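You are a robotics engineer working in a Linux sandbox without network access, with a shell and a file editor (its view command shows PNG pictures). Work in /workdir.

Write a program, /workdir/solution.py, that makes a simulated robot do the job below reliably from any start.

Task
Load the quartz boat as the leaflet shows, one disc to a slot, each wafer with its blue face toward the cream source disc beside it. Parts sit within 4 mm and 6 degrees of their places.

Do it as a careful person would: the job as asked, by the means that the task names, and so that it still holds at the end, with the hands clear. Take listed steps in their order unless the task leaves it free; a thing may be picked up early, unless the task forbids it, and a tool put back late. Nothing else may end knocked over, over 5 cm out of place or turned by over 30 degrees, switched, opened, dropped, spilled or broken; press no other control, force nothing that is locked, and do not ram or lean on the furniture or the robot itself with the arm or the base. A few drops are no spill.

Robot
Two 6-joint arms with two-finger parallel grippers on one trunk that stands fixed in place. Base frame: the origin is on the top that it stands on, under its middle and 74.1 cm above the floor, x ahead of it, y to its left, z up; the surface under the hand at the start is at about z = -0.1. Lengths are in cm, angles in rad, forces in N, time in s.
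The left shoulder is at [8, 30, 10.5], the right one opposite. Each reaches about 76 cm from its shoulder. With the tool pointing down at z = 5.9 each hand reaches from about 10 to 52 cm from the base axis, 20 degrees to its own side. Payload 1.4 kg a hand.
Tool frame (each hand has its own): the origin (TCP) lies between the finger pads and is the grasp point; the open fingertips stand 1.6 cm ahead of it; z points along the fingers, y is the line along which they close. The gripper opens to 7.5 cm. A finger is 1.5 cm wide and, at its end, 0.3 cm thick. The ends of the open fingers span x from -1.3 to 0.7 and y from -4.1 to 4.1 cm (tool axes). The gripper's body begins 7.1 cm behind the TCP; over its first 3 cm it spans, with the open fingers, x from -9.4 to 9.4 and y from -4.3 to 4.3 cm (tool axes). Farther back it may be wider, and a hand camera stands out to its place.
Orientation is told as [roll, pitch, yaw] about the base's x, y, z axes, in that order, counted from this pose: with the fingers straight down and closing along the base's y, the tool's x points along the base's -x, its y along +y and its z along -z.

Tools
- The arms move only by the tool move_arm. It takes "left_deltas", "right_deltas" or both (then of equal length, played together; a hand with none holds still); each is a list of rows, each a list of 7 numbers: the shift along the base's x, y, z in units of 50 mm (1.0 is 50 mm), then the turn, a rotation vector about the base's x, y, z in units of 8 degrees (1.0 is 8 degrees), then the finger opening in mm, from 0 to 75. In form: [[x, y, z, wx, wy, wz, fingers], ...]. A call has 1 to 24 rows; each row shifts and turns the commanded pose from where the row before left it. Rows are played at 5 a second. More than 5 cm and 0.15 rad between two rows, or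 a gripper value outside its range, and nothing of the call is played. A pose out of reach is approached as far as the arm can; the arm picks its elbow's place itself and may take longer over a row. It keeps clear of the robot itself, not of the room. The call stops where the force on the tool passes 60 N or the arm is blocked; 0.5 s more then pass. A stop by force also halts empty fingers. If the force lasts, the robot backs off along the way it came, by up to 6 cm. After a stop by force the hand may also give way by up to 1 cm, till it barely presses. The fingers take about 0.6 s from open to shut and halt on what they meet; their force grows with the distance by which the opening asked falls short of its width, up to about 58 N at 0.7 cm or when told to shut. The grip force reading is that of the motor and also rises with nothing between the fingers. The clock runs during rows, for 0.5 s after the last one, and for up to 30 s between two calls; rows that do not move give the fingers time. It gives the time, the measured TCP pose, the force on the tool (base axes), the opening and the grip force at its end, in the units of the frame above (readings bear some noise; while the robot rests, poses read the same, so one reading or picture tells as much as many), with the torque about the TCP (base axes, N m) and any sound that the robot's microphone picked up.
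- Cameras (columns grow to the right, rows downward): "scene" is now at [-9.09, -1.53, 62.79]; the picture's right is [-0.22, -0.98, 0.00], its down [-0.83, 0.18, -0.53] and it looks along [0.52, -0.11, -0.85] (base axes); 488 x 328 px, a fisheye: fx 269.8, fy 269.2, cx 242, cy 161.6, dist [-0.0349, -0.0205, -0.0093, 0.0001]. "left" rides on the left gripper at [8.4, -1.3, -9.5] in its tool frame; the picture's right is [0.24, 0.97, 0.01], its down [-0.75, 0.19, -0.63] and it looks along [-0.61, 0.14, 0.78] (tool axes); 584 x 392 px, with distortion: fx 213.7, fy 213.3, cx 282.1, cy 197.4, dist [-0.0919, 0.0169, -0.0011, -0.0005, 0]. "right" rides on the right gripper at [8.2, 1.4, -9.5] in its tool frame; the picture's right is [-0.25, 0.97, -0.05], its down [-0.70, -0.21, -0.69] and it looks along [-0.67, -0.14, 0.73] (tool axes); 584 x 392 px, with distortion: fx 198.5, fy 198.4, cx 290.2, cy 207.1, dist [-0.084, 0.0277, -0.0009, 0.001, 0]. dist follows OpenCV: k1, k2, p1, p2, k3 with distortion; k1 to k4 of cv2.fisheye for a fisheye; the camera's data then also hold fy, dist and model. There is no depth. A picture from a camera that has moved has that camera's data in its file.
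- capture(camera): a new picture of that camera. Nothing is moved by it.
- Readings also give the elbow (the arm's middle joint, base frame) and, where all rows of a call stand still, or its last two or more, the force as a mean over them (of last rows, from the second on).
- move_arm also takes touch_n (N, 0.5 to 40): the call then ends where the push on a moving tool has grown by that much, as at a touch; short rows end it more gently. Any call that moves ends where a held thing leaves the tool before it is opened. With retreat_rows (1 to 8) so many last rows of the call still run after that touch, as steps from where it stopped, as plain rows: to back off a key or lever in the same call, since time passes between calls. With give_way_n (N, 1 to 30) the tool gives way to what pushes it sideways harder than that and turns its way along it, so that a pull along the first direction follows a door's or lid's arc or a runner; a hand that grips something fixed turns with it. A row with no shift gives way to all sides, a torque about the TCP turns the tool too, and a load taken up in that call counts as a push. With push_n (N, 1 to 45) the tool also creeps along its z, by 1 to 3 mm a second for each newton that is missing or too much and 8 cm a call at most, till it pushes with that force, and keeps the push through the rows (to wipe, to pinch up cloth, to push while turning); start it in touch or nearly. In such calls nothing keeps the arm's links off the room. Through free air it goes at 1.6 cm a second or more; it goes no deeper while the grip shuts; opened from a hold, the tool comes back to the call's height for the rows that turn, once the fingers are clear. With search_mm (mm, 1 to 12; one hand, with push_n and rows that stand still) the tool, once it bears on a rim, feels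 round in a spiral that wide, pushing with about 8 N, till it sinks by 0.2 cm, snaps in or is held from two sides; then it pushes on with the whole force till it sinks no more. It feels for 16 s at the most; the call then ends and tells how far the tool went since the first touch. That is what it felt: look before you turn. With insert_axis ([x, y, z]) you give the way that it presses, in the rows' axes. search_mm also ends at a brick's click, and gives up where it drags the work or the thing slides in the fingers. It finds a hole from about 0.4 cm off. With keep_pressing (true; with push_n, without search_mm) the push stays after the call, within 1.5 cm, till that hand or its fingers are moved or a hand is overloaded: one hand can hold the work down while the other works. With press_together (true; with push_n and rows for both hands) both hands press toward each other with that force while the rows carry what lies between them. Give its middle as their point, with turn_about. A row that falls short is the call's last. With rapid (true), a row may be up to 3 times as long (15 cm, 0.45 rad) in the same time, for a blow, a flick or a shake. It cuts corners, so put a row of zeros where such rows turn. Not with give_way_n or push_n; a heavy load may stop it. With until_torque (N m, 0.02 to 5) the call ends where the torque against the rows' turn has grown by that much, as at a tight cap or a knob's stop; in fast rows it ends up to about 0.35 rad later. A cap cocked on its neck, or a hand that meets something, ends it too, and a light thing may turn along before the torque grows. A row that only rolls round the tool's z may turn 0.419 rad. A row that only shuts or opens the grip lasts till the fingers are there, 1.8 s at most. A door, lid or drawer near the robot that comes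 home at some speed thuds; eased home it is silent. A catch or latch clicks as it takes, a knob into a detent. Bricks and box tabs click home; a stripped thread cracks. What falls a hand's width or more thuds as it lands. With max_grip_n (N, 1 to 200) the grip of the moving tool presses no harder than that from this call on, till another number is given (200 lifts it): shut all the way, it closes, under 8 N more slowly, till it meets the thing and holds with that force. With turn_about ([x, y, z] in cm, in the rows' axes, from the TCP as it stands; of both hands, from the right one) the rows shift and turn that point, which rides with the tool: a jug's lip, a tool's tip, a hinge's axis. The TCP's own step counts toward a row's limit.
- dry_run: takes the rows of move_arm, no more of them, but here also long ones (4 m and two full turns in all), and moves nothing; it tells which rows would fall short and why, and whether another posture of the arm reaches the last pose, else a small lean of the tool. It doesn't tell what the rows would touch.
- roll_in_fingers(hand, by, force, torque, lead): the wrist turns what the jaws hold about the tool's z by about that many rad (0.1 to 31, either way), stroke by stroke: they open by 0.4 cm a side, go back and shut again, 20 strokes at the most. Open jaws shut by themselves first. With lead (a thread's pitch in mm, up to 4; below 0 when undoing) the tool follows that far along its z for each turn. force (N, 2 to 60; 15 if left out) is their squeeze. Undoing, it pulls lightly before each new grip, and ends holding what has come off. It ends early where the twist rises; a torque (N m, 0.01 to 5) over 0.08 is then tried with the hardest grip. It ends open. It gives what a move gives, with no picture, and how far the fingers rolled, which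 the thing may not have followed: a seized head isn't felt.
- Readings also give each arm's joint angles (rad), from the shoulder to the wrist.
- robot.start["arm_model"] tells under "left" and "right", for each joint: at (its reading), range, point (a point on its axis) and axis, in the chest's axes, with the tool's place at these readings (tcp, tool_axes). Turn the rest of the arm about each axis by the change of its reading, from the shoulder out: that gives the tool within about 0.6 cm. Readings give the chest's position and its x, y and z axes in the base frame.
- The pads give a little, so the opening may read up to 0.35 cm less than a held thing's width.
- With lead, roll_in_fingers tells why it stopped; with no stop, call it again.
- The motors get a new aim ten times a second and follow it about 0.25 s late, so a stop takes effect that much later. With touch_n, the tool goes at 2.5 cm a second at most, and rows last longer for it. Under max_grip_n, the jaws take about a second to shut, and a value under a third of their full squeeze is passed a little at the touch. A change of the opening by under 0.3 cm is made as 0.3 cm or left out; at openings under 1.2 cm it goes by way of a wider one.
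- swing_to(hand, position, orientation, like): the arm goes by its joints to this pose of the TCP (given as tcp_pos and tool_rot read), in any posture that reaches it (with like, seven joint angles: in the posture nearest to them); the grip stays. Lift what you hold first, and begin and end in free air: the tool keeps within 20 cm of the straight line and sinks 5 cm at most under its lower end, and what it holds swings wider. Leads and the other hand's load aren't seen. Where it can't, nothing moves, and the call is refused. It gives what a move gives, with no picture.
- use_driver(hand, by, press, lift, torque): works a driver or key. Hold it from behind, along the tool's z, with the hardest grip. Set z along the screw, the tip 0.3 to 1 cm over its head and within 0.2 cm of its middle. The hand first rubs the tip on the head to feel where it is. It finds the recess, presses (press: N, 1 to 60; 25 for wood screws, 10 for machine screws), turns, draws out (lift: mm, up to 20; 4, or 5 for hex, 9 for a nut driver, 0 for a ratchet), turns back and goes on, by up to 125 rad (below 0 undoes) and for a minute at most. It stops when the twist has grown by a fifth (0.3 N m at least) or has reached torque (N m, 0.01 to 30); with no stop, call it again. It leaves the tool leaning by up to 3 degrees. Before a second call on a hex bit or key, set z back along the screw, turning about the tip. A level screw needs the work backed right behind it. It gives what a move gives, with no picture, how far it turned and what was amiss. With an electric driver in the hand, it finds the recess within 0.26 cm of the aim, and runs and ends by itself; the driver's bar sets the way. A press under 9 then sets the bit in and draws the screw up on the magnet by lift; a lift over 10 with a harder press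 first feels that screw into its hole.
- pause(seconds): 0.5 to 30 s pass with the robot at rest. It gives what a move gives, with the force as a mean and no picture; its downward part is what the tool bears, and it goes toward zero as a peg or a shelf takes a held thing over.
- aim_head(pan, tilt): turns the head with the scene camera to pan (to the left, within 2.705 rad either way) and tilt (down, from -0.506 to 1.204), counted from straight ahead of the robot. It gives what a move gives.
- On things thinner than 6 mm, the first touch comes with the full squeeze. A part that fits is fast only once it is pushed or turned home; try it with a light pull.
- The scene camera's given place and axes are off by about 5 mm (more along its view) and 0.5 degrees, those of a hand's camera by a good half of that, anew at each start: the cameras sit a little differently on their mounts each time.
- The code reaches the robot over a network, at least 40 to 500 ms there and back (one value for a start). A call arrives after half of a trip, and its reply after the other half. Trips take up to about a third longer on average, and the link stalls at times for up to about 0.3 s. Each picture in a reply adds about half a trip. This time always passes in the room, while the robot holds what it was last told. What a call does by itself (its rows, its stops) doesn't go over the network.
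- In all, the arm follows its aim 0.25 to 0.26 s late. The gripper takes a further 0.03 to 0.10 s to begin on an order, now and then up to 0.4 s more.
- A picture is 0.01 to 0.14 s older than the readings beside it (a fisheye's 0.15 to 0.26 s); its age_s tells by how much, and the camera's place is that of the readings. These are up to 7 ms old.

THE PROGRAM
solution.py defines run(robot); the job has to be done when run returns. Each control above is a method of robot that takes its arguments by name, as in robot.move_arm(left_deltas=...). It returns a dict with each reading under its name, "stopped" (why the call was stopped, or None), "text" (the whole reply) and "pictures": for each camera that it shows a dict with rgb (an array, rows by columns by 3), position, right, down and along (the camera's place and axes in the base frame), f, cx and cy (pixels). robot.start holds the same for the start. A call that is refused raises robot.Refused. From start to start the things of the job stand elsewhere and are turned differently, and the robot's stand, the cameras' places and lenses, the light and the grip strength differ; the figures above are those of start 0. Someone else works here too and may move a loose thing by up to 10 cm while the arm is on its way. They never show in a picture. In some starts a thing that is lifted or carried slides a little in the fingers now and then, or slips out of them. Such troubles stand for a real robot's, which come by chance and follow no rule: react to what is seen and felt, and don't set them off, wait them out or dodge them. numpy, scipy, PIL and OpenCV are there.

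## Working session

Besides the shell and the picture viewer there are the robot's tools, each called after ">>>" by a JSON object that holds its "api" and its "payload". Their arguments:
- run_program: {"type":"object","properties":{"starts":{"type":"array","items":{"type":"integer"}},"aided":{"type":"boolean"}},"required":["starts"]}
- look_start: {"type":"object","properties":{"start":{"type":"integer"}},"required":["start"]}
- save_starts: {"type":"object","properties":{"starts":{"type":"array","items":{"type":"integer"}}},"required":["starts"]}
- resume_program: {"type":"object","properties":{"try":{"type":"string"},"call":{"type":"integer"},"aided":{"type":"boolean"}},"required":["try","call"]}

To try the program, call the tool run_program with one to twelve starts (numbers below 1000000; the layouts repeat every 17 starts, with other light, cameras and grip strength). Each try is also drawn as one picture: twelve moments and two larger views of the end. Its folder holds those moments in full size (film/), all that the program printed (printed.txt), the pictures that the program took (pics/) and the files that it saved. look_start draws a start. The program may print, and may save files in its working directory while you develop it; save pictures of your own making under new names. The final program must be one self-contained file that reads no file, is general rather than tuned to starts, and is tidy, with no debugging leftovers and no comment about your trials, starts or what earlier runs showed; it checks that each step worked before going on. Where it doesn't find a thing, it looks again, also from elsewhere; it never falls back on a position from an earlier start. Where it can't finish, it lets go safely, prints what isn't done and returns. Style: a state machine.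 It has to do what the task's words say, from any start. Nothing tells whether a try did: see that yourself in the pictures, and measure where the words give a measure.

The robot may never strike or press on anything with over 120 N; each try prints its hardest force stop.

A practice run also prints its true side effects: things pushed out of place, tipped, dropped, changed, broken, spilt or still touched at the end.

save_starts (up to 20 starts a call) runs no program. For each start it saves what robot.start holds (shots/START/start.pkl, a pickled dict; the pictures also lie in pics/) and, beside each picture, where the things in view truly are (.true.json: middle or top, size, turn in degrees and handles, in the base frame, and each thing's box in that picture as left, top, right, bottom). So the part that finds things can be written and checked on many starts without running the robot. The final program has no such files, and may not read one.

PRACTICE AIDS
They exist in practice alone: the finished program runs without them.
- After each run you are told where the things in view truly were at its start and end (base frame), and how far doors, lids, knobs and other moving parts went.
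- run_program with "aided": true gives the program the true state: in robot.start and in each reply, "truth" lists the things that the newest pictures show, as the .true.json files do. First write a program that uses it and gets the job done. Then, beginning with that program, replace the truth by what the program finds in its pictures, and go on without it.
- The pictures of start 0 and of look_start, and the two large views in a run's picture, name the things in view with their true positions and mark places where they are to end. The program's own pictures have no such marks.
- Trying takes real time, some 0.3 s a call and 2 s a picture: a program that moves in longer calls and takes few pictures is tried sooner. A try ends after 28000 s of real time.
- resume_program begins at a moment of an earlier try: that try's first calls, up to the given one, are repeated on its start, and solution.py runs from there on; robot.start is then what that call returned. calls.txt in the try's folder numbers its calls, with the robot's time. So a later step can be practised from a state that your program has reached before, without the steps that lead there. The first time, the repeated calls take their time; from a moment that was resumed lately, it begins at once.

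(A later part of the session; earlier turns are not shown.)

```bash
cd /workdir && cat src/f_bench.py src/g_plan.py
```

```text
# ---------------------------------------------------------------- the work place

class Bench:
    """All that is known of the work place, and the ways to find out more."""
    RACK_NOISE = np.repeat([0.0015, 0.015], 3)
    DISC_NOISE = np.repeat([0.004, 0.02], 3)
    FINGER_NOISE = np.repeat([0.005, 0.05], 3)

    def __init__(self, robot):
        self.robot, self.belief = robot, Belief()
        self.hands = [Hand(robot, self.belief, name, (6.0, y, 10.5)) for name, y in (("left", 30.0), ("right", -30.0))]
        self.boat = Rack("boat", [None] * len(LEAFLET_SLOTS), stand=PLATE)
        self.cassettes = [Rack("blue cassette", [SOURCE] * 5, BLUISH), Rack("white cassette", [WAFER] * 6)]
        self.racks, self.leaflet = [self.boat, *self.cassettes], Leaflet()
        self.belief.reset("scale", 0.98, [0.04])
        self.belief.reset("table", 0.0, [0.8])

    @property
    def scale(self):
        return self.belief["scale"][0]

    @property
    def table(self):
        return self.belief["table"][0]

    def other(self, hand):
        return self.hands[hand is self.hands[0]]

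    def frame(self, thing):
        x, y, yaw = self.belief[thing.name]
        return hinge(2, yaw, (x, y, self.table + self.scale * (FOOT + thing.stand)))

    def nominal(self, frame):
        return pose(frame[:3, :3], frame[:3, 3] / self.scale)

    def seat(self, rack, slot, disc):
        seat = rack.seat(slot, disc)
        return self.frame(rack) @ pose(seat[:3, :3], seat[:3, 3] * self.scale)

    # ---- free space

    def room(self, points):
        """Distance from points to the things, to the head's pole and to the bounds of the work space."""
        x, y, z = np.moveaxis(points, -1, 0)
        places = np.array([self.belief[rack.name][:2] for rack in self.racks])
        gaps = [z - self.table, np.hypot(x + 0.14 * z, y) - 5.5, places[:, 0].max() + 22 - x,
                max(47, places[:, 1].max() + 22) - y, y - min(-47, places[:, 1].min() - 22)]
        for rack in self.racks:
            x, y, z = np.moveaxis(carry(invert(self.frame(rack)), points), -1, 0) / self.scale
            along, handle = abs(x) - rack.end, 4.5 if rack is self.boat else 0.6
            gaps.append(self.scale * box_distance(along - handle, abs(y) - 5.6, z + 1.3))
            gaps.append(self.scale * box_distance(along + 1.2, np.hypot(y, z) - RADIUS))
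        board = self.leaflet
        x, y, z = np.moveaxis(carry(invert(self.frame(board)), points), -1, 0)
        gaps.append(box_distance(abs(x) - board.end, 0.94 * (board.slope * z - y), z - board.height) - 1.0)
        return np.min(gaps, 0)

    def shape(self, hand, postures, laden):
        """Centres and radii of balls around an arm and, if laden, around the disc that it holds."""
        centres, radii = hand.arm.balls(postures), hand.arm.RADII
        if laden and hand.disc:
            rim = carry(hand.arm.tool(postures) @ hand.held(), ring(RADIUS * self.scale - 0.5, 14))
            return np.concatenate([centres, rim], -2), np.r_[radii, np.full(14, 0.7)]
        return centres, radii

    def clearance(self, hand, postures, others=Hand.REST, laden=False, tips=True):
        """Least gap around an arm in these postures, while the other arm has its own."""
        centres, radii = self.shape(hand, postures, laden)
        if not tips:
            centres, radii = centres[..., :-3, :], radii[:-3]
        rivals = self.shape(self.other(hand), others, laden)
        bases = np.array([each.arm.base * (1, 1, 0.4) for each in self.hands]), np.full(2, 6.0)
        upper, rest = (centres[..., :5, :], radii[:5]), (centres[..., 3:, :], radii[3:])
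        gripper = centres[..., 11:, :], radii[11:]
        return np.min([(self.room(rest[0]) - rest[1]).min(-1), ball_gap(rest, rivals),
                       ball_gap(gripper, bases), ball_gap(gripper, upper)], 0)

    # ---- looking

    def find_things(self, things):
        """Find things roughly with the scene camera; those that do not show are returned."""
        views = []
        for pan in (0.55, -0.55, 0.0):
            self.robot.aim_head(pan=pan, tilt=0.98)
            view = View(self.robot.capture(camera="scene")["pictures"]["scene"])
            views.append(view.without([carry(invert(view.frame), body)
                                       for hand in self.hands for body in hand.bodies()], 2))
        table, missing = TableMap(views, self.table, self.scale), []
        for thing in (self.boat, self.leaflet, *self.cassettes):
            if thing in things:
                places = list(itertools.product((17.0, 42.0), np.arange(-50.0, 51, 25)))
                yaws = np.radians(np.arange(-180, 0, 10))
                if thing is self.leaflet:
                    places = carry(self.frame(self.boat), [(-10, 18, 0), (10, 18, 0)])[:, :2]
                    yaws = self.belief[self.boat.name][2] + np.radians(np.arange(-30, 31, 10))
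                likeness, *place = table.find(thing, places, yaws)
                if likeness < 0.45:
                    missing.append(thing)
                    if thing is self.boat:
                        return things
                    continue
                self.belief.reset(thing.name, place, [1.0, 1.0, 0.035] if thing is self.boat else [1.3, 1.3, 0.12])
            table.erase(thing, self.belief[thing.name][:2], self.belief[thing.name][2])
        return missing

    def look(self, hand):
        """A picture from a hand's camera, less its fingers."""
        pieces = Fingers(hand.width()).pieces()
        return hand.look().without([carry(invert(hand.mount()), piece) for piece in pieces], 3)

    def sight(self, view, shape, model, noise, least_support, variants=(np.eye(4),)):
        """Fit a shape to a picture where the model expects it, and learn from a good fit."""
        guess, _, spread = self.belief.expect(model, noise)
        fit = locate(view, shape, [guess @ variant for variant in variants], spread)
        if fit.support < least_support or fit.count < 25:
            return None
        self.belief.learn(model, noise, fit.frame, fit.spread)
        return fit

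    def sight_fingers(self, hand, view):
        return self.sight(View(view.picture), Fingers(hand.width()), lambda: invert(hand.mount()),
                          self.FINGER_NOISE, 0.6)

    def sight_rack(self, hand, view, rack):
        if hand.disc:
            rims = np.vstack([ring(RADIUS * self.scale, 24) + side * EX for side in (-0.2, 0.2)])
            view = view.without([carry(invert(hand.mount()) @ hand.held(), rims)], 4)
        fit = self.sight(view, rack, lambda: self.nominal(invert(hand.camera()) @ self.frame(rack)),
                         self.RACK_NOISE, 0.5)
        for slot in rack.filled() if fit else ():
            rack.discs[slot].lean += fit.leans[slot]
        return fit

    def sight_disc(self, hand, view, holder):
        """Measure with a hand's camera how a disc lies in its own fingers or in the other hand's."""
        if holder is not hand:
            frame = invert(hand.camera()) @ holder.tool()
            view = view.without([carry(frame, piece) for piece in Fingers(0.0).pieces()], 2)
        return self.sight(view, holder.disc, lambda: self.nominal(invert(hand.camera()) @ holder.tool() @ holder.held()),
                          self.DISC_NOISE, 0.4)

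    def face_colours(self, view, fit, rack):
        """The colour of each slot's disc as far as a picture shows its face, or None."""
        eye = invert(fit.frame)[:3, 3]
        face = np.vstack([ring(radius, 48) for radius in (3.6, 4.0, 4.4)])
        for slot, x in enumerate(rack.slot_x):
            points = face[face[:, 2] > -1] + x * EX
            pixels = view.project(carry(fit.frame, points))
            seen = rack.in_sight(eye, points, slot) & view.shows(pixels) & (abs(unit(eye - points)[:, 0]) > 0.25)
            yield np.median(view.sample(view.colour, pixels[seen]), 0) if seen.sum() >= 4 else None


# ---------------------------------------------------------------- planning

# A grasp is one of STEPS places around a disc's rim, with the tool's y along or against the disc's x.
STEPS = 72
GRASP_STEP, GRASP_SIDE = np.tile(np.arange(STEPS), 2), np.repeat([1, -1], STEPS)
BACK_OFF = pose(shift=-5.5 * EZ)
LIFT = 3.0


def grasp_poses(disc, scale):
    """The tool's pose in the disc's frame for each grasp."""
    angle = GRASP_STEP * 2 * np.pi / STEPS
    reach = (disc.radius(angle) * scale - BITE)[:, None] * EZ
    return hinge(0, angle) @ hinge(2, -GRASP_SIDE * np.pi / 2, reach) @ pose(TOOL_DOWN)


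def unease(margin, gap):
    """Cost of a posture that keeps this far from the joints' ends and from things."""
    return np.where((margin > 0.08) & (gap > 1.6),
                    10 * np.maximum(0.4 - margin, 0) ** 2 + 0.4 * np.maximum(2.8 - gap, 0), np.inf)


def way_out(rack_frame, centre, bearing, roll):
    """Motions in a slot's plane that lift its disc and draw it clear of its neighbours."""
    share = np.linspace(0, 1, 4)
    far = 12.0 * np.array([0, np.sin(bearing), np.cos(bearing)])
    home = pose(rack_frame[:3, :3], centre)
    return home @ hinge(0, roll * share, np.linspace(LIFT * EZ, far, 4)) @ invert(home)


class Planner:
    """Chooses viewpoints, grasps, hand-overs and the ways between them."""
    WAYS = np.radians(list(itertools.product((0, -20, 20, -40, 40, -60, 60), (0, -15, 15, -30, 30))))

    def __init__(self, bench):
        self.bench, self.meetings = bench, {}

    def go(self, hand, goal, opening=None):
        """Move an arm to a posture by a free way."""
        hand.travel(self.route(hand, goal), 0.08 if hand.disc else 0.12, opening)

    def route(self, hand, goal):
        start, others = hand.posture(), self.bench.other(hand).posture()
        ends = np.array([start, goal])
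        at_ends = self.bench.clearance(hand, ends, others, laden=True) - 0.4

        def free(first, last, berth):
            line = np.linspace(first, last, 20)
            need = np.minimum(berth, (at_ends + 5 * abs(line[..., None, :] - ends).max(-1)).min(-1))
            fine = self.bench.clearance(hand, line, others, laden=True) > need
            return (fine & (abs(hand.arm.solve(hand.arm.tool(line))[0] - line).max(-1) < 0.01)
                    & (hand.arm.solve(hand.arm.tool(line))[1] > -0.05)).all(0)

        dice = np.random.default_rng(1)
        for berth in (4.5, 3.0, 1.5):
            if free(start, goal, berth):
                return [goal]
            vias = start + dice.uniform(-0.1, 1.1, (300, 1)) * (goal - start)
            vias += dice.uniform(0, 1, (300, 1)) * (Hand.REST - vias) * (0, 1, 1, 1, 0.5, 0.5)
            vias = np.clip(vias + dice.normal(0, 0.2, vias.shape), Arm.LOW + 0.15, Arm.HIGH - 0.15)
            vias = vias[self.bench.clearance(hand, vias, others, laden=True) > berth][:120]
            firsts, lasts = vias[free(start, vias, berth)], vias[free(vias, goal, berth)]
            length = (norm(firsts - start)[:, None] + 1.2 * norm(firsts[:, None] - lasts) + norm(lasts - goal))
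            for i, j in zip(*np.unravel_index(np.argsort(length, None)[:200], length.shape)):
                if free(firsts[i], lasts[j], berth):
                    return [firsts[i], lasts[j], goal]
        raise Trouble(f"no free way for the {hand.name} arm")

    def viewpoints(self, hand, rack, berth):
        """Postures in which the hand's camera has the rack beside its fingers: cost, posture and bearing."""
        around, down, roll, lean, beyond = np.array(list(itertools.product(
            np.radians(np.arange(0, 360, 15)), np.radians([15, 28, 40, 52, 64]),
            np.radians(np.arange(-90, 91, 30)), (0.15, 0.3, 0.42), (14, 17, 21, 28)))).T
        eyes = self.bench.frame(rack) @ hinge(2, around) @ hinge(1, down) @ pose(
            TOOL_DOWN, (beyond + 0.8 * rack.end)[:, None] * EZ)
        tools = eyes @ hinge(2, roll + np.pi) @ hinge(1, lean) @ pose(shift=-hand.mount()[:3, 3])
        postures, margin = hand.arm.solve(tools)
        good = np.flatnonzero(margin > 0.12)
        good = good[self.bench.clearance(hand, postures[good]) > berth]
        cost = np.maximum(0.3 - margin, 0) + 0.03 * abs(beyond - 17) + 0.05 * abs(roll) + abs(lean - 0.3)
        return cost[good], postures[good], unit(carry(invert(self.bench.frame(rack)), eyes[good, :3, 3]))

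    def ports(self, hand, rack, slot, disc):
        """Cost of each grasp on a disc in a slot, and the best way out with it."""
        bench = self.bench
        seat = bench.seat(rack, slot, disc)
        tools = seat @ grasp_poses(disc, bench.scale)
        postures, margin = hand.arm.solve(tools)
        costs = unease(margin, bench.clearance(hand, postures, tips=False))
        camera_height = unit(carry(tools, hand.mount()[:3, 3]) - seat[:3, 3])[:, 2]
        costs += 4 * np.maximum(0.55 - camera_height, 0) ** 2 + np.where(tools[:, 2, 2] < -0.4, 0, np.inf)
        motions = np.array([way_out(bench.frame(rack), seat[:3, 3], *way) for way in self.WAYS])
        ways = np.zeros((len(tools), 2))
        for grasp in np.flatnonzero(np.isfinite(costs)):
            postures, margin = hand.arm.solve(motions @ tools[grasp])
            extra = 0.4 * unease(margin, bench.clearance(hand, postures, tips=False)).max(1) + 0.1 * norm(self.WAYS)
            costs[grasp] += extra.min()
            ways[grasp] = self.WAYS[extra.argmin()]
        return costs, ways

    @staticmethod
    def meeting_key(left, right):
        """The right hand's grasp as counted from the left hand's."""
        apart = GRASP_SIDE[left] * (GRASP_STEP[right] - GRASP_STEP[left]) % STEPS
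        return apart + STEPS * (GRASP_SIDE[left] != GRASP_SIDE[right])

    def plan_meetings(self):
        """For each pair of grasps, the easiest postures in which both hands have the disc."""
        bench, grasps = self.bench, grasp_poses(Disc(SOURCE), self.bench.scale)
        centres = np.array(list(itertools.product((24, 30, 36), (-8, 0, 8), (23, 29, 35))))
        options = []
        for yaw, tilt in itertools.product(np.radians(np.arange(0, 360, 30)), np.radians([0, -35, 35, -70, 70])):
            tools = (hinge(2, yaw, centres) @ hinge(1, tilt))[:, None] @ grasps
            costs, postures = [], []
            for hand in bench.hands:
                joints, margin = hand.arm.solve(np.array([tools, tools @ BACK_OFF]))
                gap, good = np.zeros(margin.shape[1:]), margin.min(0) > 0.12
                gap[good] = (bench.room(hand.arm.balls(joints[:, good])) - Arm.RADII)[..., 3:].min((0, 2))
                costs.append(unease(margin.min(0) - 0.1, gap - 2.5))
                postures.append(joints[0])
            both = costs[0][:, :STEPS, None] + costs[1][:, None] + 0.1 * abs(tilt)
            place, left, right = np.nonzero(np.isfinite(both))
            options.append(np.c_[self.meeting_key(left, right), both[place, left, right],
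                                 postures[0][place, left], postures[1][place, right]].astype(np.float32))
        options = np.vstack(options)
        options = options[np.argsort(options[:, 1], kind="stable")]
        self.meetings = {}
        for key in range(2 * STEPS):
            best = options[options[:, 0] == key][:150].astype(float)
            gap = bench.clearance(bench.hands[0], best[:, 2:8], best[:, 8:], tips=False)
            costs = 1.5 + best[:, 1] + unease(1.0, gap)
            if np.isfinite(costs).any():
                self.meetings[key] = costs.min(), best[costs.argmin(), 2:].reshape(2, 6)


class Errand:
    """What it costs to bring a disc into a slot, from each grasp of either hand."""

    def __init__(self, planner, rack, slot, wanted):
        self.rack, self.slot, self.wanted = rack, slot, wanted
        left, right = hands = planner.bench.hands
        self.ports = {hand: planner.ports(hand, rack, slot, wanted) for hand in hands}
        self.direct = {hand: costs if wanted.kind == WAFER else np.full(len(costs), costs.min())
                       for hand, (costs, _) in self.ports.items()}
        grasps = np.arange(2 * STEPS)
        passing = np.array([planner.meetings.get(key, [np.inf])[0] for key in grasps])
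        passing = passing[planner.meeting_key(grasps[:, None], grasps)]
        self.passing, self.to_go = {left: passing, right: passing.T}, dict(self.direct)
        for giver, taker in [(left, right), (right, left)] * 3:
            self.to_go[giver] = np.minimum(self.direct[giver], (self.passing[giver] + self.to_go[taker]).min(1))

    def next_grasp(self, giver, taker):
        """The grasp with which the other hand should take over, or None if the disc can go straight in."""
        costs = self.passing[giver][giver.grasp] + self.to_go[taker]
        return None if self.direct[giver][giver.grasp] <= costs.min() else int(costs.argmin())


def wanted_disc(slot):
    """The disc that the leaflet shows in a slot of the boat."""
    kind = LEAFLET_SLOTS[slot]
    return Disc(kind, -1 if kind == WAFER and LEAFLET_SLOTS[slot - 1] == SOURCE else 1)
```

```bash
cd /workdir && cat src/h_job.py; cat dev/build.sh dev/wrap.py
```

```text
# ---------------------------------------------------------------- the job

class State(enum.Enum):
    LOCATE, SURVEY, IDENTIFY, CHOOSE, PICK, CARRY, HAND_OVER, PLACE, INSPECT, RECOVER, GIVE_UP, DONE = range(12)


def misfit(hand, goal, ahead):
    """How far a spot ahead of the TCP is off its goal: across the fingers' plane, and within it."""
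    step = untwist(invert(hand.tool()) @ goal)
    x, y, z = step[3:] + np.cross(step[:3], ahead * EZ)
    return np.array([abs(y) + 3.5 * norm(step[[0, 2]]), np.hypot(x, z) + 2 * abs(step[1])])


class Job:
    """The state machine: each state's method does its step, checks it and names the next state."""

    def __init__(self, robot):
        self.bench = Bench(robot)
        self.belief, self.planner = self.bench.belief, Planner(self.bench)
        self.hand = self.source = self.errand = None

    def run(self):
        state = State.LOCATE
        while state is not State.DONE:
            try:
                state = getattr(self, state.name.lower())()
            except Trouble as trouble:
                print(f"{state.name}: {trouble}")
                state = State.DONE

    def locate(self):
        for hand in self.bench.hands:
            start = hand.posture()
            hand.travel([start - (0, 0.25, 0, 0, 0, 0), np.r_[start[0], Hand.REST[1:]], Hand.REST], opening=WIDE)
        if self.bench.find_things([*self.bench.racks, self.bench.leaflet]):
            raise Trouble("things not found")
        return State.SURVEY

    def survey(self):
        """Let each hand see the boat from unlike postures, which tells the arm's errors."""
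        bench = self.bench
        for hand in bench.hands:
            visited = []
            for _ in range(6):
                costs, postures, bearings = self.planner.viewpoints(hand, bench.boat, 5.0 if visited else 7.0)
                costs += np.maximum(abs(bearings[:, 0]) - 0.4, 0)
                if visited:
                    costs -= np.minimum(norm(postures[:, None] - visited).min(1), 1.2)
                visited.append(postures[costs.argmin()])
                self.planner.go(hand, visited[-1])
                view = bench.look(hand)
                bench.sight_fingers(hand, view)
                bench.sight_rack(hand, view, bench.boat)
            self.planner.go(hand, Hand.REST, NARROW)
        return State.IDENTIFY

    def identify(self):
        bench = self.bench
        for rack in bench.cassettes:
            faces = []
            for side in (0.0, -0.6, 0.6):
                hand, view, fit = self.view_rack(rack, side)
                if not fit:
                    raise Trouble(f"{rack.name} not seen")
                faces.append(list(bench.face_colours(view, fit, rack)))
            for slot in rack.filled():
                back, front = faces[1][slot], faces[2][slot]
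                log(rack.name, slot, back, front)
            if rack.tone is BLUISH:
                level = [np.mean([f[slot][0] for f in faces[1:] if f[slot] is not None]) for slot in rack.filled()]
                for slot in np.argsort(level)[:2]:
                    rack.discs[slot].kind = BAFFLE
        self.planner.plan_meetings()
        return State.CHOOSE

    def view_rack(self, rack, side):
        """Look at a rack from above, leaning this far toward its x, with the hand that does it best."""
        options = []
        for hand in self.bench.hands:
            costs, postures, bearings = self.planner.viewpoints(hand, rack, 3.5)
            costs += 2 * abs(bearings[:, 0] - side) + 0.5 * abs(bearings[:, 2] - 0.7)
            options += [(costs.min(), hand, postures[costs.argmin()])] if len(costs) else []
        _, hand, posture = min(options, key=lambda option: option[0])
        self.move_alone(hand, posture)
        view = self.bench.look(hand)
        return hand, view, self.bench.sight_rack(hand, view, rack)

    def move_alone(self, hand, posture, opening=None):
        other = self.bench.other(hand)
        if norm(other.posture() - Hand.REST) > 0.2:
            self.planner.go(other, Hand.REST)
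        self.planner.go(hand, posture, opening)

    def choose(self):
        bench = self.bench
        for kind in LEAFLET_STEPS:
            errands = [Errand(self.planner, bench.boat, slot, wanted_disc(slot))
                       for slot, disc in enumerate(bench.boat.discs) if not disc and LEAFLET_SLOTS[slot] == kind]
            sources = [(rack, slot) for rack in bench.cassettes for slot in rack.filled() if rack.discs[slot].kind == kind]
            if not errands or not sources:
                continue
            ports = [[self.planner.ports(hand, rack, slot, rack.discs[slot])[0] for hand in bench.hands]
                     for rack, slot in sources]
            costs = np.minimum(np.array(ports)[:, None] + [[errand.to_go[hand] for hand in bench.hands]
                                                           for errand in errands], 1e3)
            i, j = min(zip(*linear_sum_assignment(costs.min((2, 3)))))
            k, grasp = np.unravel_index(costs[i, j].argmin(), costs.shape[2:])
            self.source, self.errand, self.hand = sources[i], errands[j], bench.hands[k]
            self.hand.grasp = int(grasp)
            return State.PICK
        return State.INSPECT

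    def line_up(self, hand, goal, check, ahead, allowed, tries=5):
        """Move toward goal() and look, till the picture shows the hand there."""
        for _ in range(tries):
            for gain in (1.0, 0.8, 0.8, 0.8):
                if (misfit(hand, goal(), ahead) < 0.75 * np.array(allowed)).all():
                    break
                hand.nudge(goal(), gain=gain)
            check(self.bench.look(hand))
            if (misfit(hand, goal(), ahead) < allowed).all():
                return
        raise Trouble(f"the {hand.name} hand does not line up")

    def take(self, hand, disc):
        hand.shut()
        hand.disc, hand.hold = disc, invert(grasp_poses(disc, self.bench.scale)[hand.grasp])
        self.belief.reset((hand.name, "grip"), 0.0, [0.02, 0.01, 0.02, 0.2, 0.04, 0.2])

    def pick(self):
        bench, hand, (rack, slot) = self.bench, self.hand, self.source
        disc = rack.discs[slot]
        way = self.planner.ports(hand, rack, slot, disc)[1][hand.grasp]

        def grasp():
            return bench.seat(rack, slot, disc) @ grasp_poses(disc, bench.scale)[hand.grasp]

        def check(view):
            if not bench.sight_rack(hand, view, rack):
                raise Trouble(f"the {rack.name} is not where it was")

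        path = hand.arm.solve(way_out(bench.frame(rack), bench.seat(rack, slot, disc)[:3, 3], *way) @ grasp())[0]
        self.move_alone(hand, path[1], NARROW)
        check(bench.look(hand))
        self.line_up(hand, lambda: shifted(grasp(), 1.5 * EZ) @ pose(shift=-1.5 * EZ), check, 1.0, (0.2, 0.4))
        self.line_up(hand, grasp, check, 1.0, (0.12, 0.2))
        self.take(hand, disc)
        rack.discs[slot] = None
        self.check_hold(hand, rack)
        path = way_out(bench.frame(rack), bench.seat(rack, slot, disc)[:3, 3], *way) @ grasp()
        hand.nudge(path[0], 0.3)
        self.check_hold(hand, rack)
        hand.travel(hand.arm.solve(path[1:])[0], 0.05)
        self.check_hold(hand, rack)
        return State.CARRY

    def check_hold(self, hand, rack=None, view=None):
        view = view or self.bench.look(hand)
        self.belief.loosen((hand.name, "grip"), [0.005, 0.005, 0.005, 0.04, 0.0, 0.04])
        if not self.bench.sight_disc(hand, view, hand):
            log("disc not seen")
        if rack and not self.bench.sight_rack(hand, view, rack) and rack is self.bench.boat:
            raise Trouble(f"the {rack.name} is not where it was")

    def carry(self):
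        return State.PLACE if self.errand.next_grasp(self.hand, self.bench.other(self.hand)) is None else State.HAND_OVER

    def hand_over(self):
        bench, giver = self.bench, self.hand
        taker, disc = bench.other(giver), giver.disc
        taker.grasp = self.errand.next_grasp(giver, taker)
        postures = self.planner.meetings[self.planner.meeting_key(*(hand.grasp for hand in bench.hands))][1]

        def grasp():
            return giver.tool() @ giver.held() @ grasp_poses(disc, bench.scale)[taker.grasp]

        def check(view):
            if not bench.sight_disc(taker, view, giver):
                log("taker does not see disc")

        self.move_alone(giver, postures[bench.hands.index(giver)])
        self.check_hold(giver)
        self.planner.go(taker, taker.arm.solve(grasp() @ BACK_OFF)[0], ROOMY)
        self.line_up(taker, lambda: grasp() @ pose(shift=-3.0 * EZ), check, 1.0, (0.4, 0.5))
        self.line_up(taker, grasp, check, 1.0, (0.12, 0.2))
        self.take(taker, disc)
        self.check_hold(taker)
        giver.open(ROOMY)
        giver.disc, self.hand = None, taker
        giver.nudge(giver.tool() @ BACK_OFF, 0.8)
        self.check_hold(taker)
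        return State.CARRY

    def place(self):
        bench, hand, errand = self.bench, self.hand, self.errand
        rack, slot, disc = errand.rack, errand.slot, hand.disc
        costs, ways = errand.ports[hand]
        if disc.kind != WAFER:
            hand.grasp = int(costs.argmin())
            hand.hold = invert(grasp_poses(disc, bench.scale)[hand.grasp])

        def above(height):
            return lambda: shifted(bench.seat(rack, slot, errand.wanted), height * EZ) @ invert(hand.held())

        def path():
            centre = bench.seat(rack, slot, errand.wanted)[:3, 3]
            return hand.arm.solve(way_out(bench.frame(rack), centre, *ways[hand.grasp]) @ above(0.0)())[0]

        def check(view):
            self.check_hold(hand, rack, view)

        self.move_alone(hand, path()[-1])
        check(bench.look(hand))
        hand.travel(path()[-2::-1], 0.05)
        self.line_up(hand, above(1.5), check, 5.5, (0.11, 0.25), 7)
        self.line_up(hand, above(0.6), check, 5.5, (0.14, 0.2))
        self.line_up(hand, above(0.08), check, 5.5, (0.16, 0.16))
        hand.open(NARROW)
        hand.disc, rack.discs[slot] = None, errand.wanted
        bench.sight_rack(hand, bench.look(hand), rack)
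        hand.nudge(shifted(hand.tool(), 1.5 * EZ) @ pose(shift=-2.0 * EZ), 0.5)
        bench.sight_rack(hand, bench.look(hand), rack)
        hand.travel(path()[2:3], 0.08)
        return State.CHOOSE

    def inspect(self):
        for side in (-0.5, 0.5):
            hand, view, fit = self.view_rack(self.bench.boat, side)
        for hand in self.bench.hands:
            self.planner.go(hand, Hand.REST)
        return State.DONE


def run(robot):
    Job(robot).run()
cd /workdir && cat src/*.py dev/wrap.py > solution.py && python -c "import solution"

# ================= development wrapper
import pickle as _pk, time as _time, traceback as _tb
np.set_printoptions(suppress=True,linewidth=250,precision=2)
_L=[];_F=[];_R=None;_DEG=np.repeat([57.3,1],3)
def log(*a): _L.append(f'{len(_R.log)-1} '+' '.join(str(x) for x in a))
class _Rec:
    def __init__(s,robot):
        s._r=robot;s.start=robot.start;s.Refused=robot.Refused;s.log=[('start',{},s._slim(robot.start))]
    def _slim(s,o):
        o=dict(o);o['pictures']={k:{a:b for a,b in p.items() if a!='rgb'} for k,p in o.get('pictures',{}).items()};return o
    def __getattr__(s,n):
        def f(**kw):
            o=getattr(s._r,n)(**kw);s.log.append((n,kw,s._slim(o)))
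            for p in o.get('pictures',{}).values(): p['call']=len(s.log)-1
            odd=[(k,o[k]) for k in o if k not in s.start and k not in('taken','truth') and 'allow a turn' not in k and 'mean force' not in k]
            if o.get('stopped') or odd: log('!!',o.get('stopped'),odd)
            return o
        return f
_locate=locate
def locate(view,shape,guesses,spread,*a,**k):
    f=_locate(view,shape,guesses,spread,*a,**k);d=untwist(invert(guesses[0])@f.frame);nm=getattr(shape,'name',getattr(shape,'kind','fingers'))
    log('  fit',nm,f.count,f'{f.support:.2f} chi {np.sqrt(d@np.linalg.solve(spread,d)):.1f}',d*_DEG,'sd',np.sqrt(np.diag(f.spread))*_DEG)
    _F.append(dict(call=view.picture.get('call'),name=nm,frame=f.frame,marks=getattr(f,'marks',None),met=getattr(f,'met',None),guesses=guesses,spread=spread,support=f.support,count=f.count,post=f.spread,
       hidden=np.packbits(view.hidden>.5),discs=[x and dict(x.__dict__) for x in getattr(shape,'discs',())]))
    return f
_misfit=misfit
def misfit(hand,goal,ahead):
    m=_misfit(hand,goal,ahead);s=untwist(invert(hand.tool())@goal);s[3:]+=np.cross(s[:3],ahead*EZ)
    line=f'    {hand.name[0]} off {m} {s*_DEG} F {hand.reading[hand.name+"_wrist_force"]}'
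    if not _L[-1].endswith(line): log(line)
    return m
def _patch(name):
    g=getattr(Job,name)
    def f(s):
        h=s.hand;log('==',name.upper(),*( (h.name,h.grasp,s.source and (s.source[0].name,s.source[1]),'->',s.errand and s.errand.slot) if h and name in('pick','place','hand_over') else ()))
        r=g(s)
        if s.hand and s.hand.disc: log('   grip',s.belief[s.hand.name,'grip']*_DEG,'w',s.hand.width(),s.hand.reading[s.hand.name+'_grasp_force'])
        if name=='place': log('   leans',np.degrees([d.lean if d else np.nan for d in s.bench.boat.discs]).round(1))
        if name in('locate','identify'): log('   ',{t.name:s.belief[t.name]*[1,1,57.3] for t in s.bench.racks+[s.bench.leaflet] if t.name in s.belief.spans},s.bench.scale,s.bench.table)
        return r
    setattr(Job,name,f)
for _s in State:
    if hasattr(Job,_s.name.lower()): _patch(_s.name.lower())
_print=print
def print(*a,**k):
    _print(*a,**k)
    if _R: log('PRINT',*a)
_run=run
def run(robot):
    global _R
    _R=_Rec(robot);t0=_time.process_time()
    try: _run(_R)
    except BaseException: log(_tb.format_exc());raise
    finally:
        log('cpu',_time.process_time()-t0)
        _pk.dump(_R.log,open('log.pkl','wb'));_pk.dump(_F,open('fits.pkl','wb'));open('log.txt','w').write('\n'.join(_L)+'\n')
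```

```bash
cd /workdir && cat dev/lib.py dev/mock.py dev/mock_extra.py dev/ed.py dev/show.py dev/held.py dev/refit.py dev/l.sh; ls runs; sh dev/build.sh
```

```text
import glob,pickle,json,os,sys,time
for _f in sorted(glob.glob('/workdir/src/*.py')): exec(compile(open(_f).read(),_f,'exec'))
np.set_printoptions(suppress=True,linewidth=200,precision=2)
def sheet(ims,cols,out='/workdir/tmp/a.png'):
    ims=list(ims)
    while len(ims)%cols: ims.append(np.zeros_like(ims[0]))
    cv2.imwrite(out,np.vstack([np.hstack(ims[i:i+cols]) for i in range(0,len(ims),cols)]))
def load(run):
    d=sorted(glob.glob(f'/workdir/runs/{run}'))[0];log=pickle.load(open(d+'/log.pkl','rb'))
    F={k:iter(sorted(glob.glob(f'{d}/pics/*_{k}.png'),key=lambda f:int(os.path.basename(f).split('_')[0]))) for k in('left','right','scene')}
    for i,(n,kw,o) in enumerate(log):
        for k,p in o.get('pictures',{}).items():
            if 'rgb' not in p: p['file']=next(F[k]);p['rgb']=cv2.imread(p['file'])[:,:,::-1]
    return log
def layout(log):
    L={}
    for n,kw,o in log:
        for t in o.get('truth') or []:
            y=np.radians(t.get('yaw',0))
            if t['name']=='quartz boat': s=t['size'][0]/29.3;L['s']=s;L.setdefault('boat',(t['centre'][0]-1.62*s*np.cos(y),t['centre'][1]-1.62*s*np.sin(y),t['yaw']))
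            if t['name']=='transfer cassette': L.setdefault('w' if t['size'][0]/t['size'][1]>1.25 else 'b',(*t['centre'][:2],t['yaw']));L['z']=t['foot_top_z'][0]
            if t['name']=='leaflet': L['leaflet']=(t['centre'][0]+t['size'][1]/2*np.sin(y),t['centre'][1]-t['size'][1]/2*np.cos(y),t['yaw']);L['lw']=t['size'][0]
    return L

class Fake:
    def __init__(s,log): s.start=log[0][2]
    def capture(s,camera): return s.start
def hands(log,b=None):
    b=b or Belief();return [Hand(Fake(log),b,n,(6,y,10.5)) for n,y in(('left',30),('right',-30))]
def overlay(view,fits,sc=2,rot=True):
    im=cv2.resize((255*(view.picture['rgb'][:,:,::-1]/255.)**.75).astype(np.uint8),None,fx=sc,fy=sc,interpolation=cv2.INTER_CUBIC)
    for f in fits:
        if not hasattr(f,'marks'): continue
        for u,ok,k in zip(view.project(carry(f.frame,f.marks['point'])),f.met,f.marks['kind']):
            cv2.circle(im,tuple(np.round(((u+.5)*sc-.5)*8).astype(int)),8,((0,255,255) if k==NOTCH else (0,255,0)) if ok else ((255,0,255) if k==NOTCH else (0,0,255)),-1,cv2.LINE_AA,3)
    return im[::-1,::-1].copy() if rot else im
"""Kinematic mock: perfect sight, checks logic, limits and clearance."""
exec(open('dev/lib.py').read())
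LAY=pickle.load(open('tmp/lay.pkl','rb'));LOG=load('006_start0')
def log(*a): pass
class Mock:
    class Refused(Exception): pass
    def __init__(s):
        s.start=LOG[0][2];s.o=dict(s.start);s.t=0;s.calls=0;s.pics=0;s.worst=(9,)
        s.T={h:pose(Rotation.from_euler('xyz',s.o[h+'_tool_rot']).as_matrix()@TOOL_DOWN,s.o[h+'_tcp_pos']) for h in('left','right')}
    def capture(s,camera): s.pics+=1;return s.start
    def aim_head(s,**k): return s.o
    def move_arm(s,**k):
        s.o=dict(s.o);s.calls+=1
        for h in s.T:
            A=Arm((6,30 if h=='left' else -30,10.5))
            for r in k.get(h+'_deltas',[]):
                r=np.array(r);assert norm(r[:3])<=1 and norm(r[3:6])*8<8.59 and len(k[h+'_deltas'])<=24
                s.T[h]=pose(turn(np.radians(r[3:6]*8))@s.T[h][:3,:3],s.T[h][:3,3]+5*r[:3]);s.t+=.2;s.o[h+'_width']=r[6]/10
                s.worst=min(s.worst,(round(float(A.solve(s.T[h])[1]),2),s.calls))
            s.o[h+'_tcp_pos']=s.T[h][:3,3];s.o[h+'_tool_rot']=Rotation.from_matrix(s.T[h][:3,:3]@TOOL_DOWN).as_euler('xyz')
        s.t+=.8;return s.o
def locate(view,shape,guesses,spread,*a,**k):
    f=Fit(view,shape,guesses[0],spread);f.count=100;f.support=1;f.spread=spread*.1;return f
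def find_things(B,things):
    for t,k in zip((B.boat,*B.cassettes,B.leaflet),('boat','b','w','leaflet')): B.belief.reset(t.name,[*L[k][:2],np.radians(L[k][2])],[1,1,.1])
    B.belief.reset('scale',L['s'],[.01]);B.belief.reset('table',L['z'],[1]);return []
Bench.find_things=find_things
exec(open('dev/mock_extra.py').read())
for s in map(int,sys.argv[1:]):
    L=dict(LAY[s%17]);t0=time.time()
    if 'leaflet' not in L: L['leaflet']=(*carry(hinge(2,np.radians(L['boat'][2]),(*L['boat'][:2],0)),(0,15,0))[:2],L['boat'][2])
    if s>16: g=np.random.default_rng(s);L['s']=g.uniform(.92,1.04);L['z']=g.uniform(-1.2,.6)
    R=Mock();J=Job(R);J.run();print(s,len(J.bench.boat.filled()),round(R.t),R.calls,R.pics,R.worst,round(time.time()-t0))
Bench.face_colours=lambda B,v,f,r:[np.full(3,20. if i in(0,4) else 150.) for i in range(len(r.discs))]
def sub(f,a,b,n=1):
    f='/workdir/src/'+f+'.py' if '/' not in f else f;s=open(f).read();assert s.count(a)>=1 and (n!=1 or s.count(a)==1),(f,a[:60],s.count(a));open(f,'w').write(s.replace(a,b))
def cut(f,a,z,b):
    f='/workdir/src/'+f+'.py' if '/' not in f else f;s=open(f).read();i=s.index(a);j=s.index(z,i+1) if z else len(s);open(f,'w').write(s[:i]+b+s[j:])
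"""show.py run cols zoom call[:x,y] ...  overlays of fits; zoom 1 = whole picture"""
exec(open('dev/lib.py').read())
import types
run=sys.argv[1];log=load(run);F=pickle.load(open(glob.glob(f'runs/{run}')[0]+'/fits.pkl','rb'));sc=float(sys.argv[3]);ims=[]
for a in sys.argv[4:]:
    raw=a.endswith('r');a=a.rstrip('r');c=int(a.split(':')[0]);v=View(list(log[c][2]['pictures'].values())[0]);fs=[types.SimpleNamespace(**f) for f in F if f['call']==c and f['marks'] is not None]
    im=overlay(v,[] if raw else fs,sc,'scene' not in log[c][2]['pictures'])
    if sc>1:
        u=np.array(eval(a.split(':')[1])) if ':' in a else v.size-v.project(fs[0].frame[:3,3]);u=(u*sc).astype(int);u=np.clip(u,250,np.array(im.shape[1::-1])-250);im=im[u[1]-250:u[1]+250,u[0]-250:u[0]+250].copy()
    cv2.putText(im,f"{c} "+' '.join(f'{f.support:.2f}' for f in fs),(4,14),0,.5,(0,255,255),1);ims.append(im)
sheet(ims,int(sys.argv[2]))
"""held.py run calls... : narrow crops of the disc fits"""
exec(open('dev/lib.py').read())
import types
run=sys.argv[1];log=load(run);F=pickle.load(open(glob.glob(f'runs/{run}')[0]+'/fits.pkl','rb'));ims=[]
for a in sys.argv[2:]:
    c=int(a.rstrip('r'));v=View(list(log[c][2]['pictures'].values())[0]);f=[types.SimpleNamespace(**f) for f in F if f['call']==c and f['name'] in THICKNESS][-1];sc=700/v.picture['f']
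    im=np.pad(overlay(v,[] if a[-1]=='r' or f.marks is None else [f],sc),((300,300),(300,300),(0,0)));u=((v.size-v.project(f.guesses[0][:3,3]))*sc).astype(int)+300
    im=im[u[1]-190:u[1]+250,u[0]-90:u[0]+90].copy();cv2.putText(im,f"{c} {f.support:.2f}",(4,14),0,.5,(0,255,255),1);ims.append(im)
sheet(ims,min(8,len(ims)))
exec(open('dev/lib.py').read())
def shape_of(f):
    n=f['name']
    if n in THICKNESS: return Disc(n)
    r=Rack(n,[None]*len(f['discs']),BLUISH if n[:2]=='bl' else BRIGHT,PLATE*(n=='boat'));r.discs=[d and Disc(**d) for d in f['discs']];return r
def view_of(log,f):
    v=View(list(log[f['call']][2]['pictures'].values())[0]);v.hidden=np.unpackbits(f['hidden']).reshape(v.hidden.shape).astype(np.float32);return v
if __name__=='__main__':
  for run in sys.argv[1:]:
    log=load(run);F=pickle.load(open(glob.glob(f'runs/{run}')[0]+'/fits.pkl','rb'));S={}
    for f in F:
        if f['name']=='fingers': continue
        v=view_of(log,f);sh=shape_of(f);g=locate(v,sh,f['guesses'],f['spread'])
        off=pose(shift=(.8,0,0)) if f['name'] in THICKNESS else twist([0,0,.1,1.1,1.5,0])
        b=locate(v,sh,[f['guesses'][0]@off],f['spread'])
        S.setdefault(f['name'],[]).append((f['call'],f['support'],g.support,g.count,b.support,v.grain))
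    for k,a in S.items():
        a=np.array(a);p=lambda c:np.percentile(a[:,c],[0,10,50,90,100]);print(k,len(a),'old',p(1)[:3],'new',p(2)[:3],'n',p(3)[:3],'false',p(4)[2:],'worst',a[a[:,2].argsort()[:3],0],'grain',p(5)[2])
# l.sh run from to
awk -v a=$2 -v b=$3 '$1>=a && $1<=b' /workdir/runs/$1/log.txt | sed 's/  */ /g; s/\[ /[/g; s/ \]/]/g; s/\b0\././g'
002_start1
003_start0
004_start8
005_start13
005_start2
005_start5
006_start0
006_start1
006_start2
006_start3
006_start4
006_start5
006_start6
006_start7
006_start8
007_start5
008_start5
```

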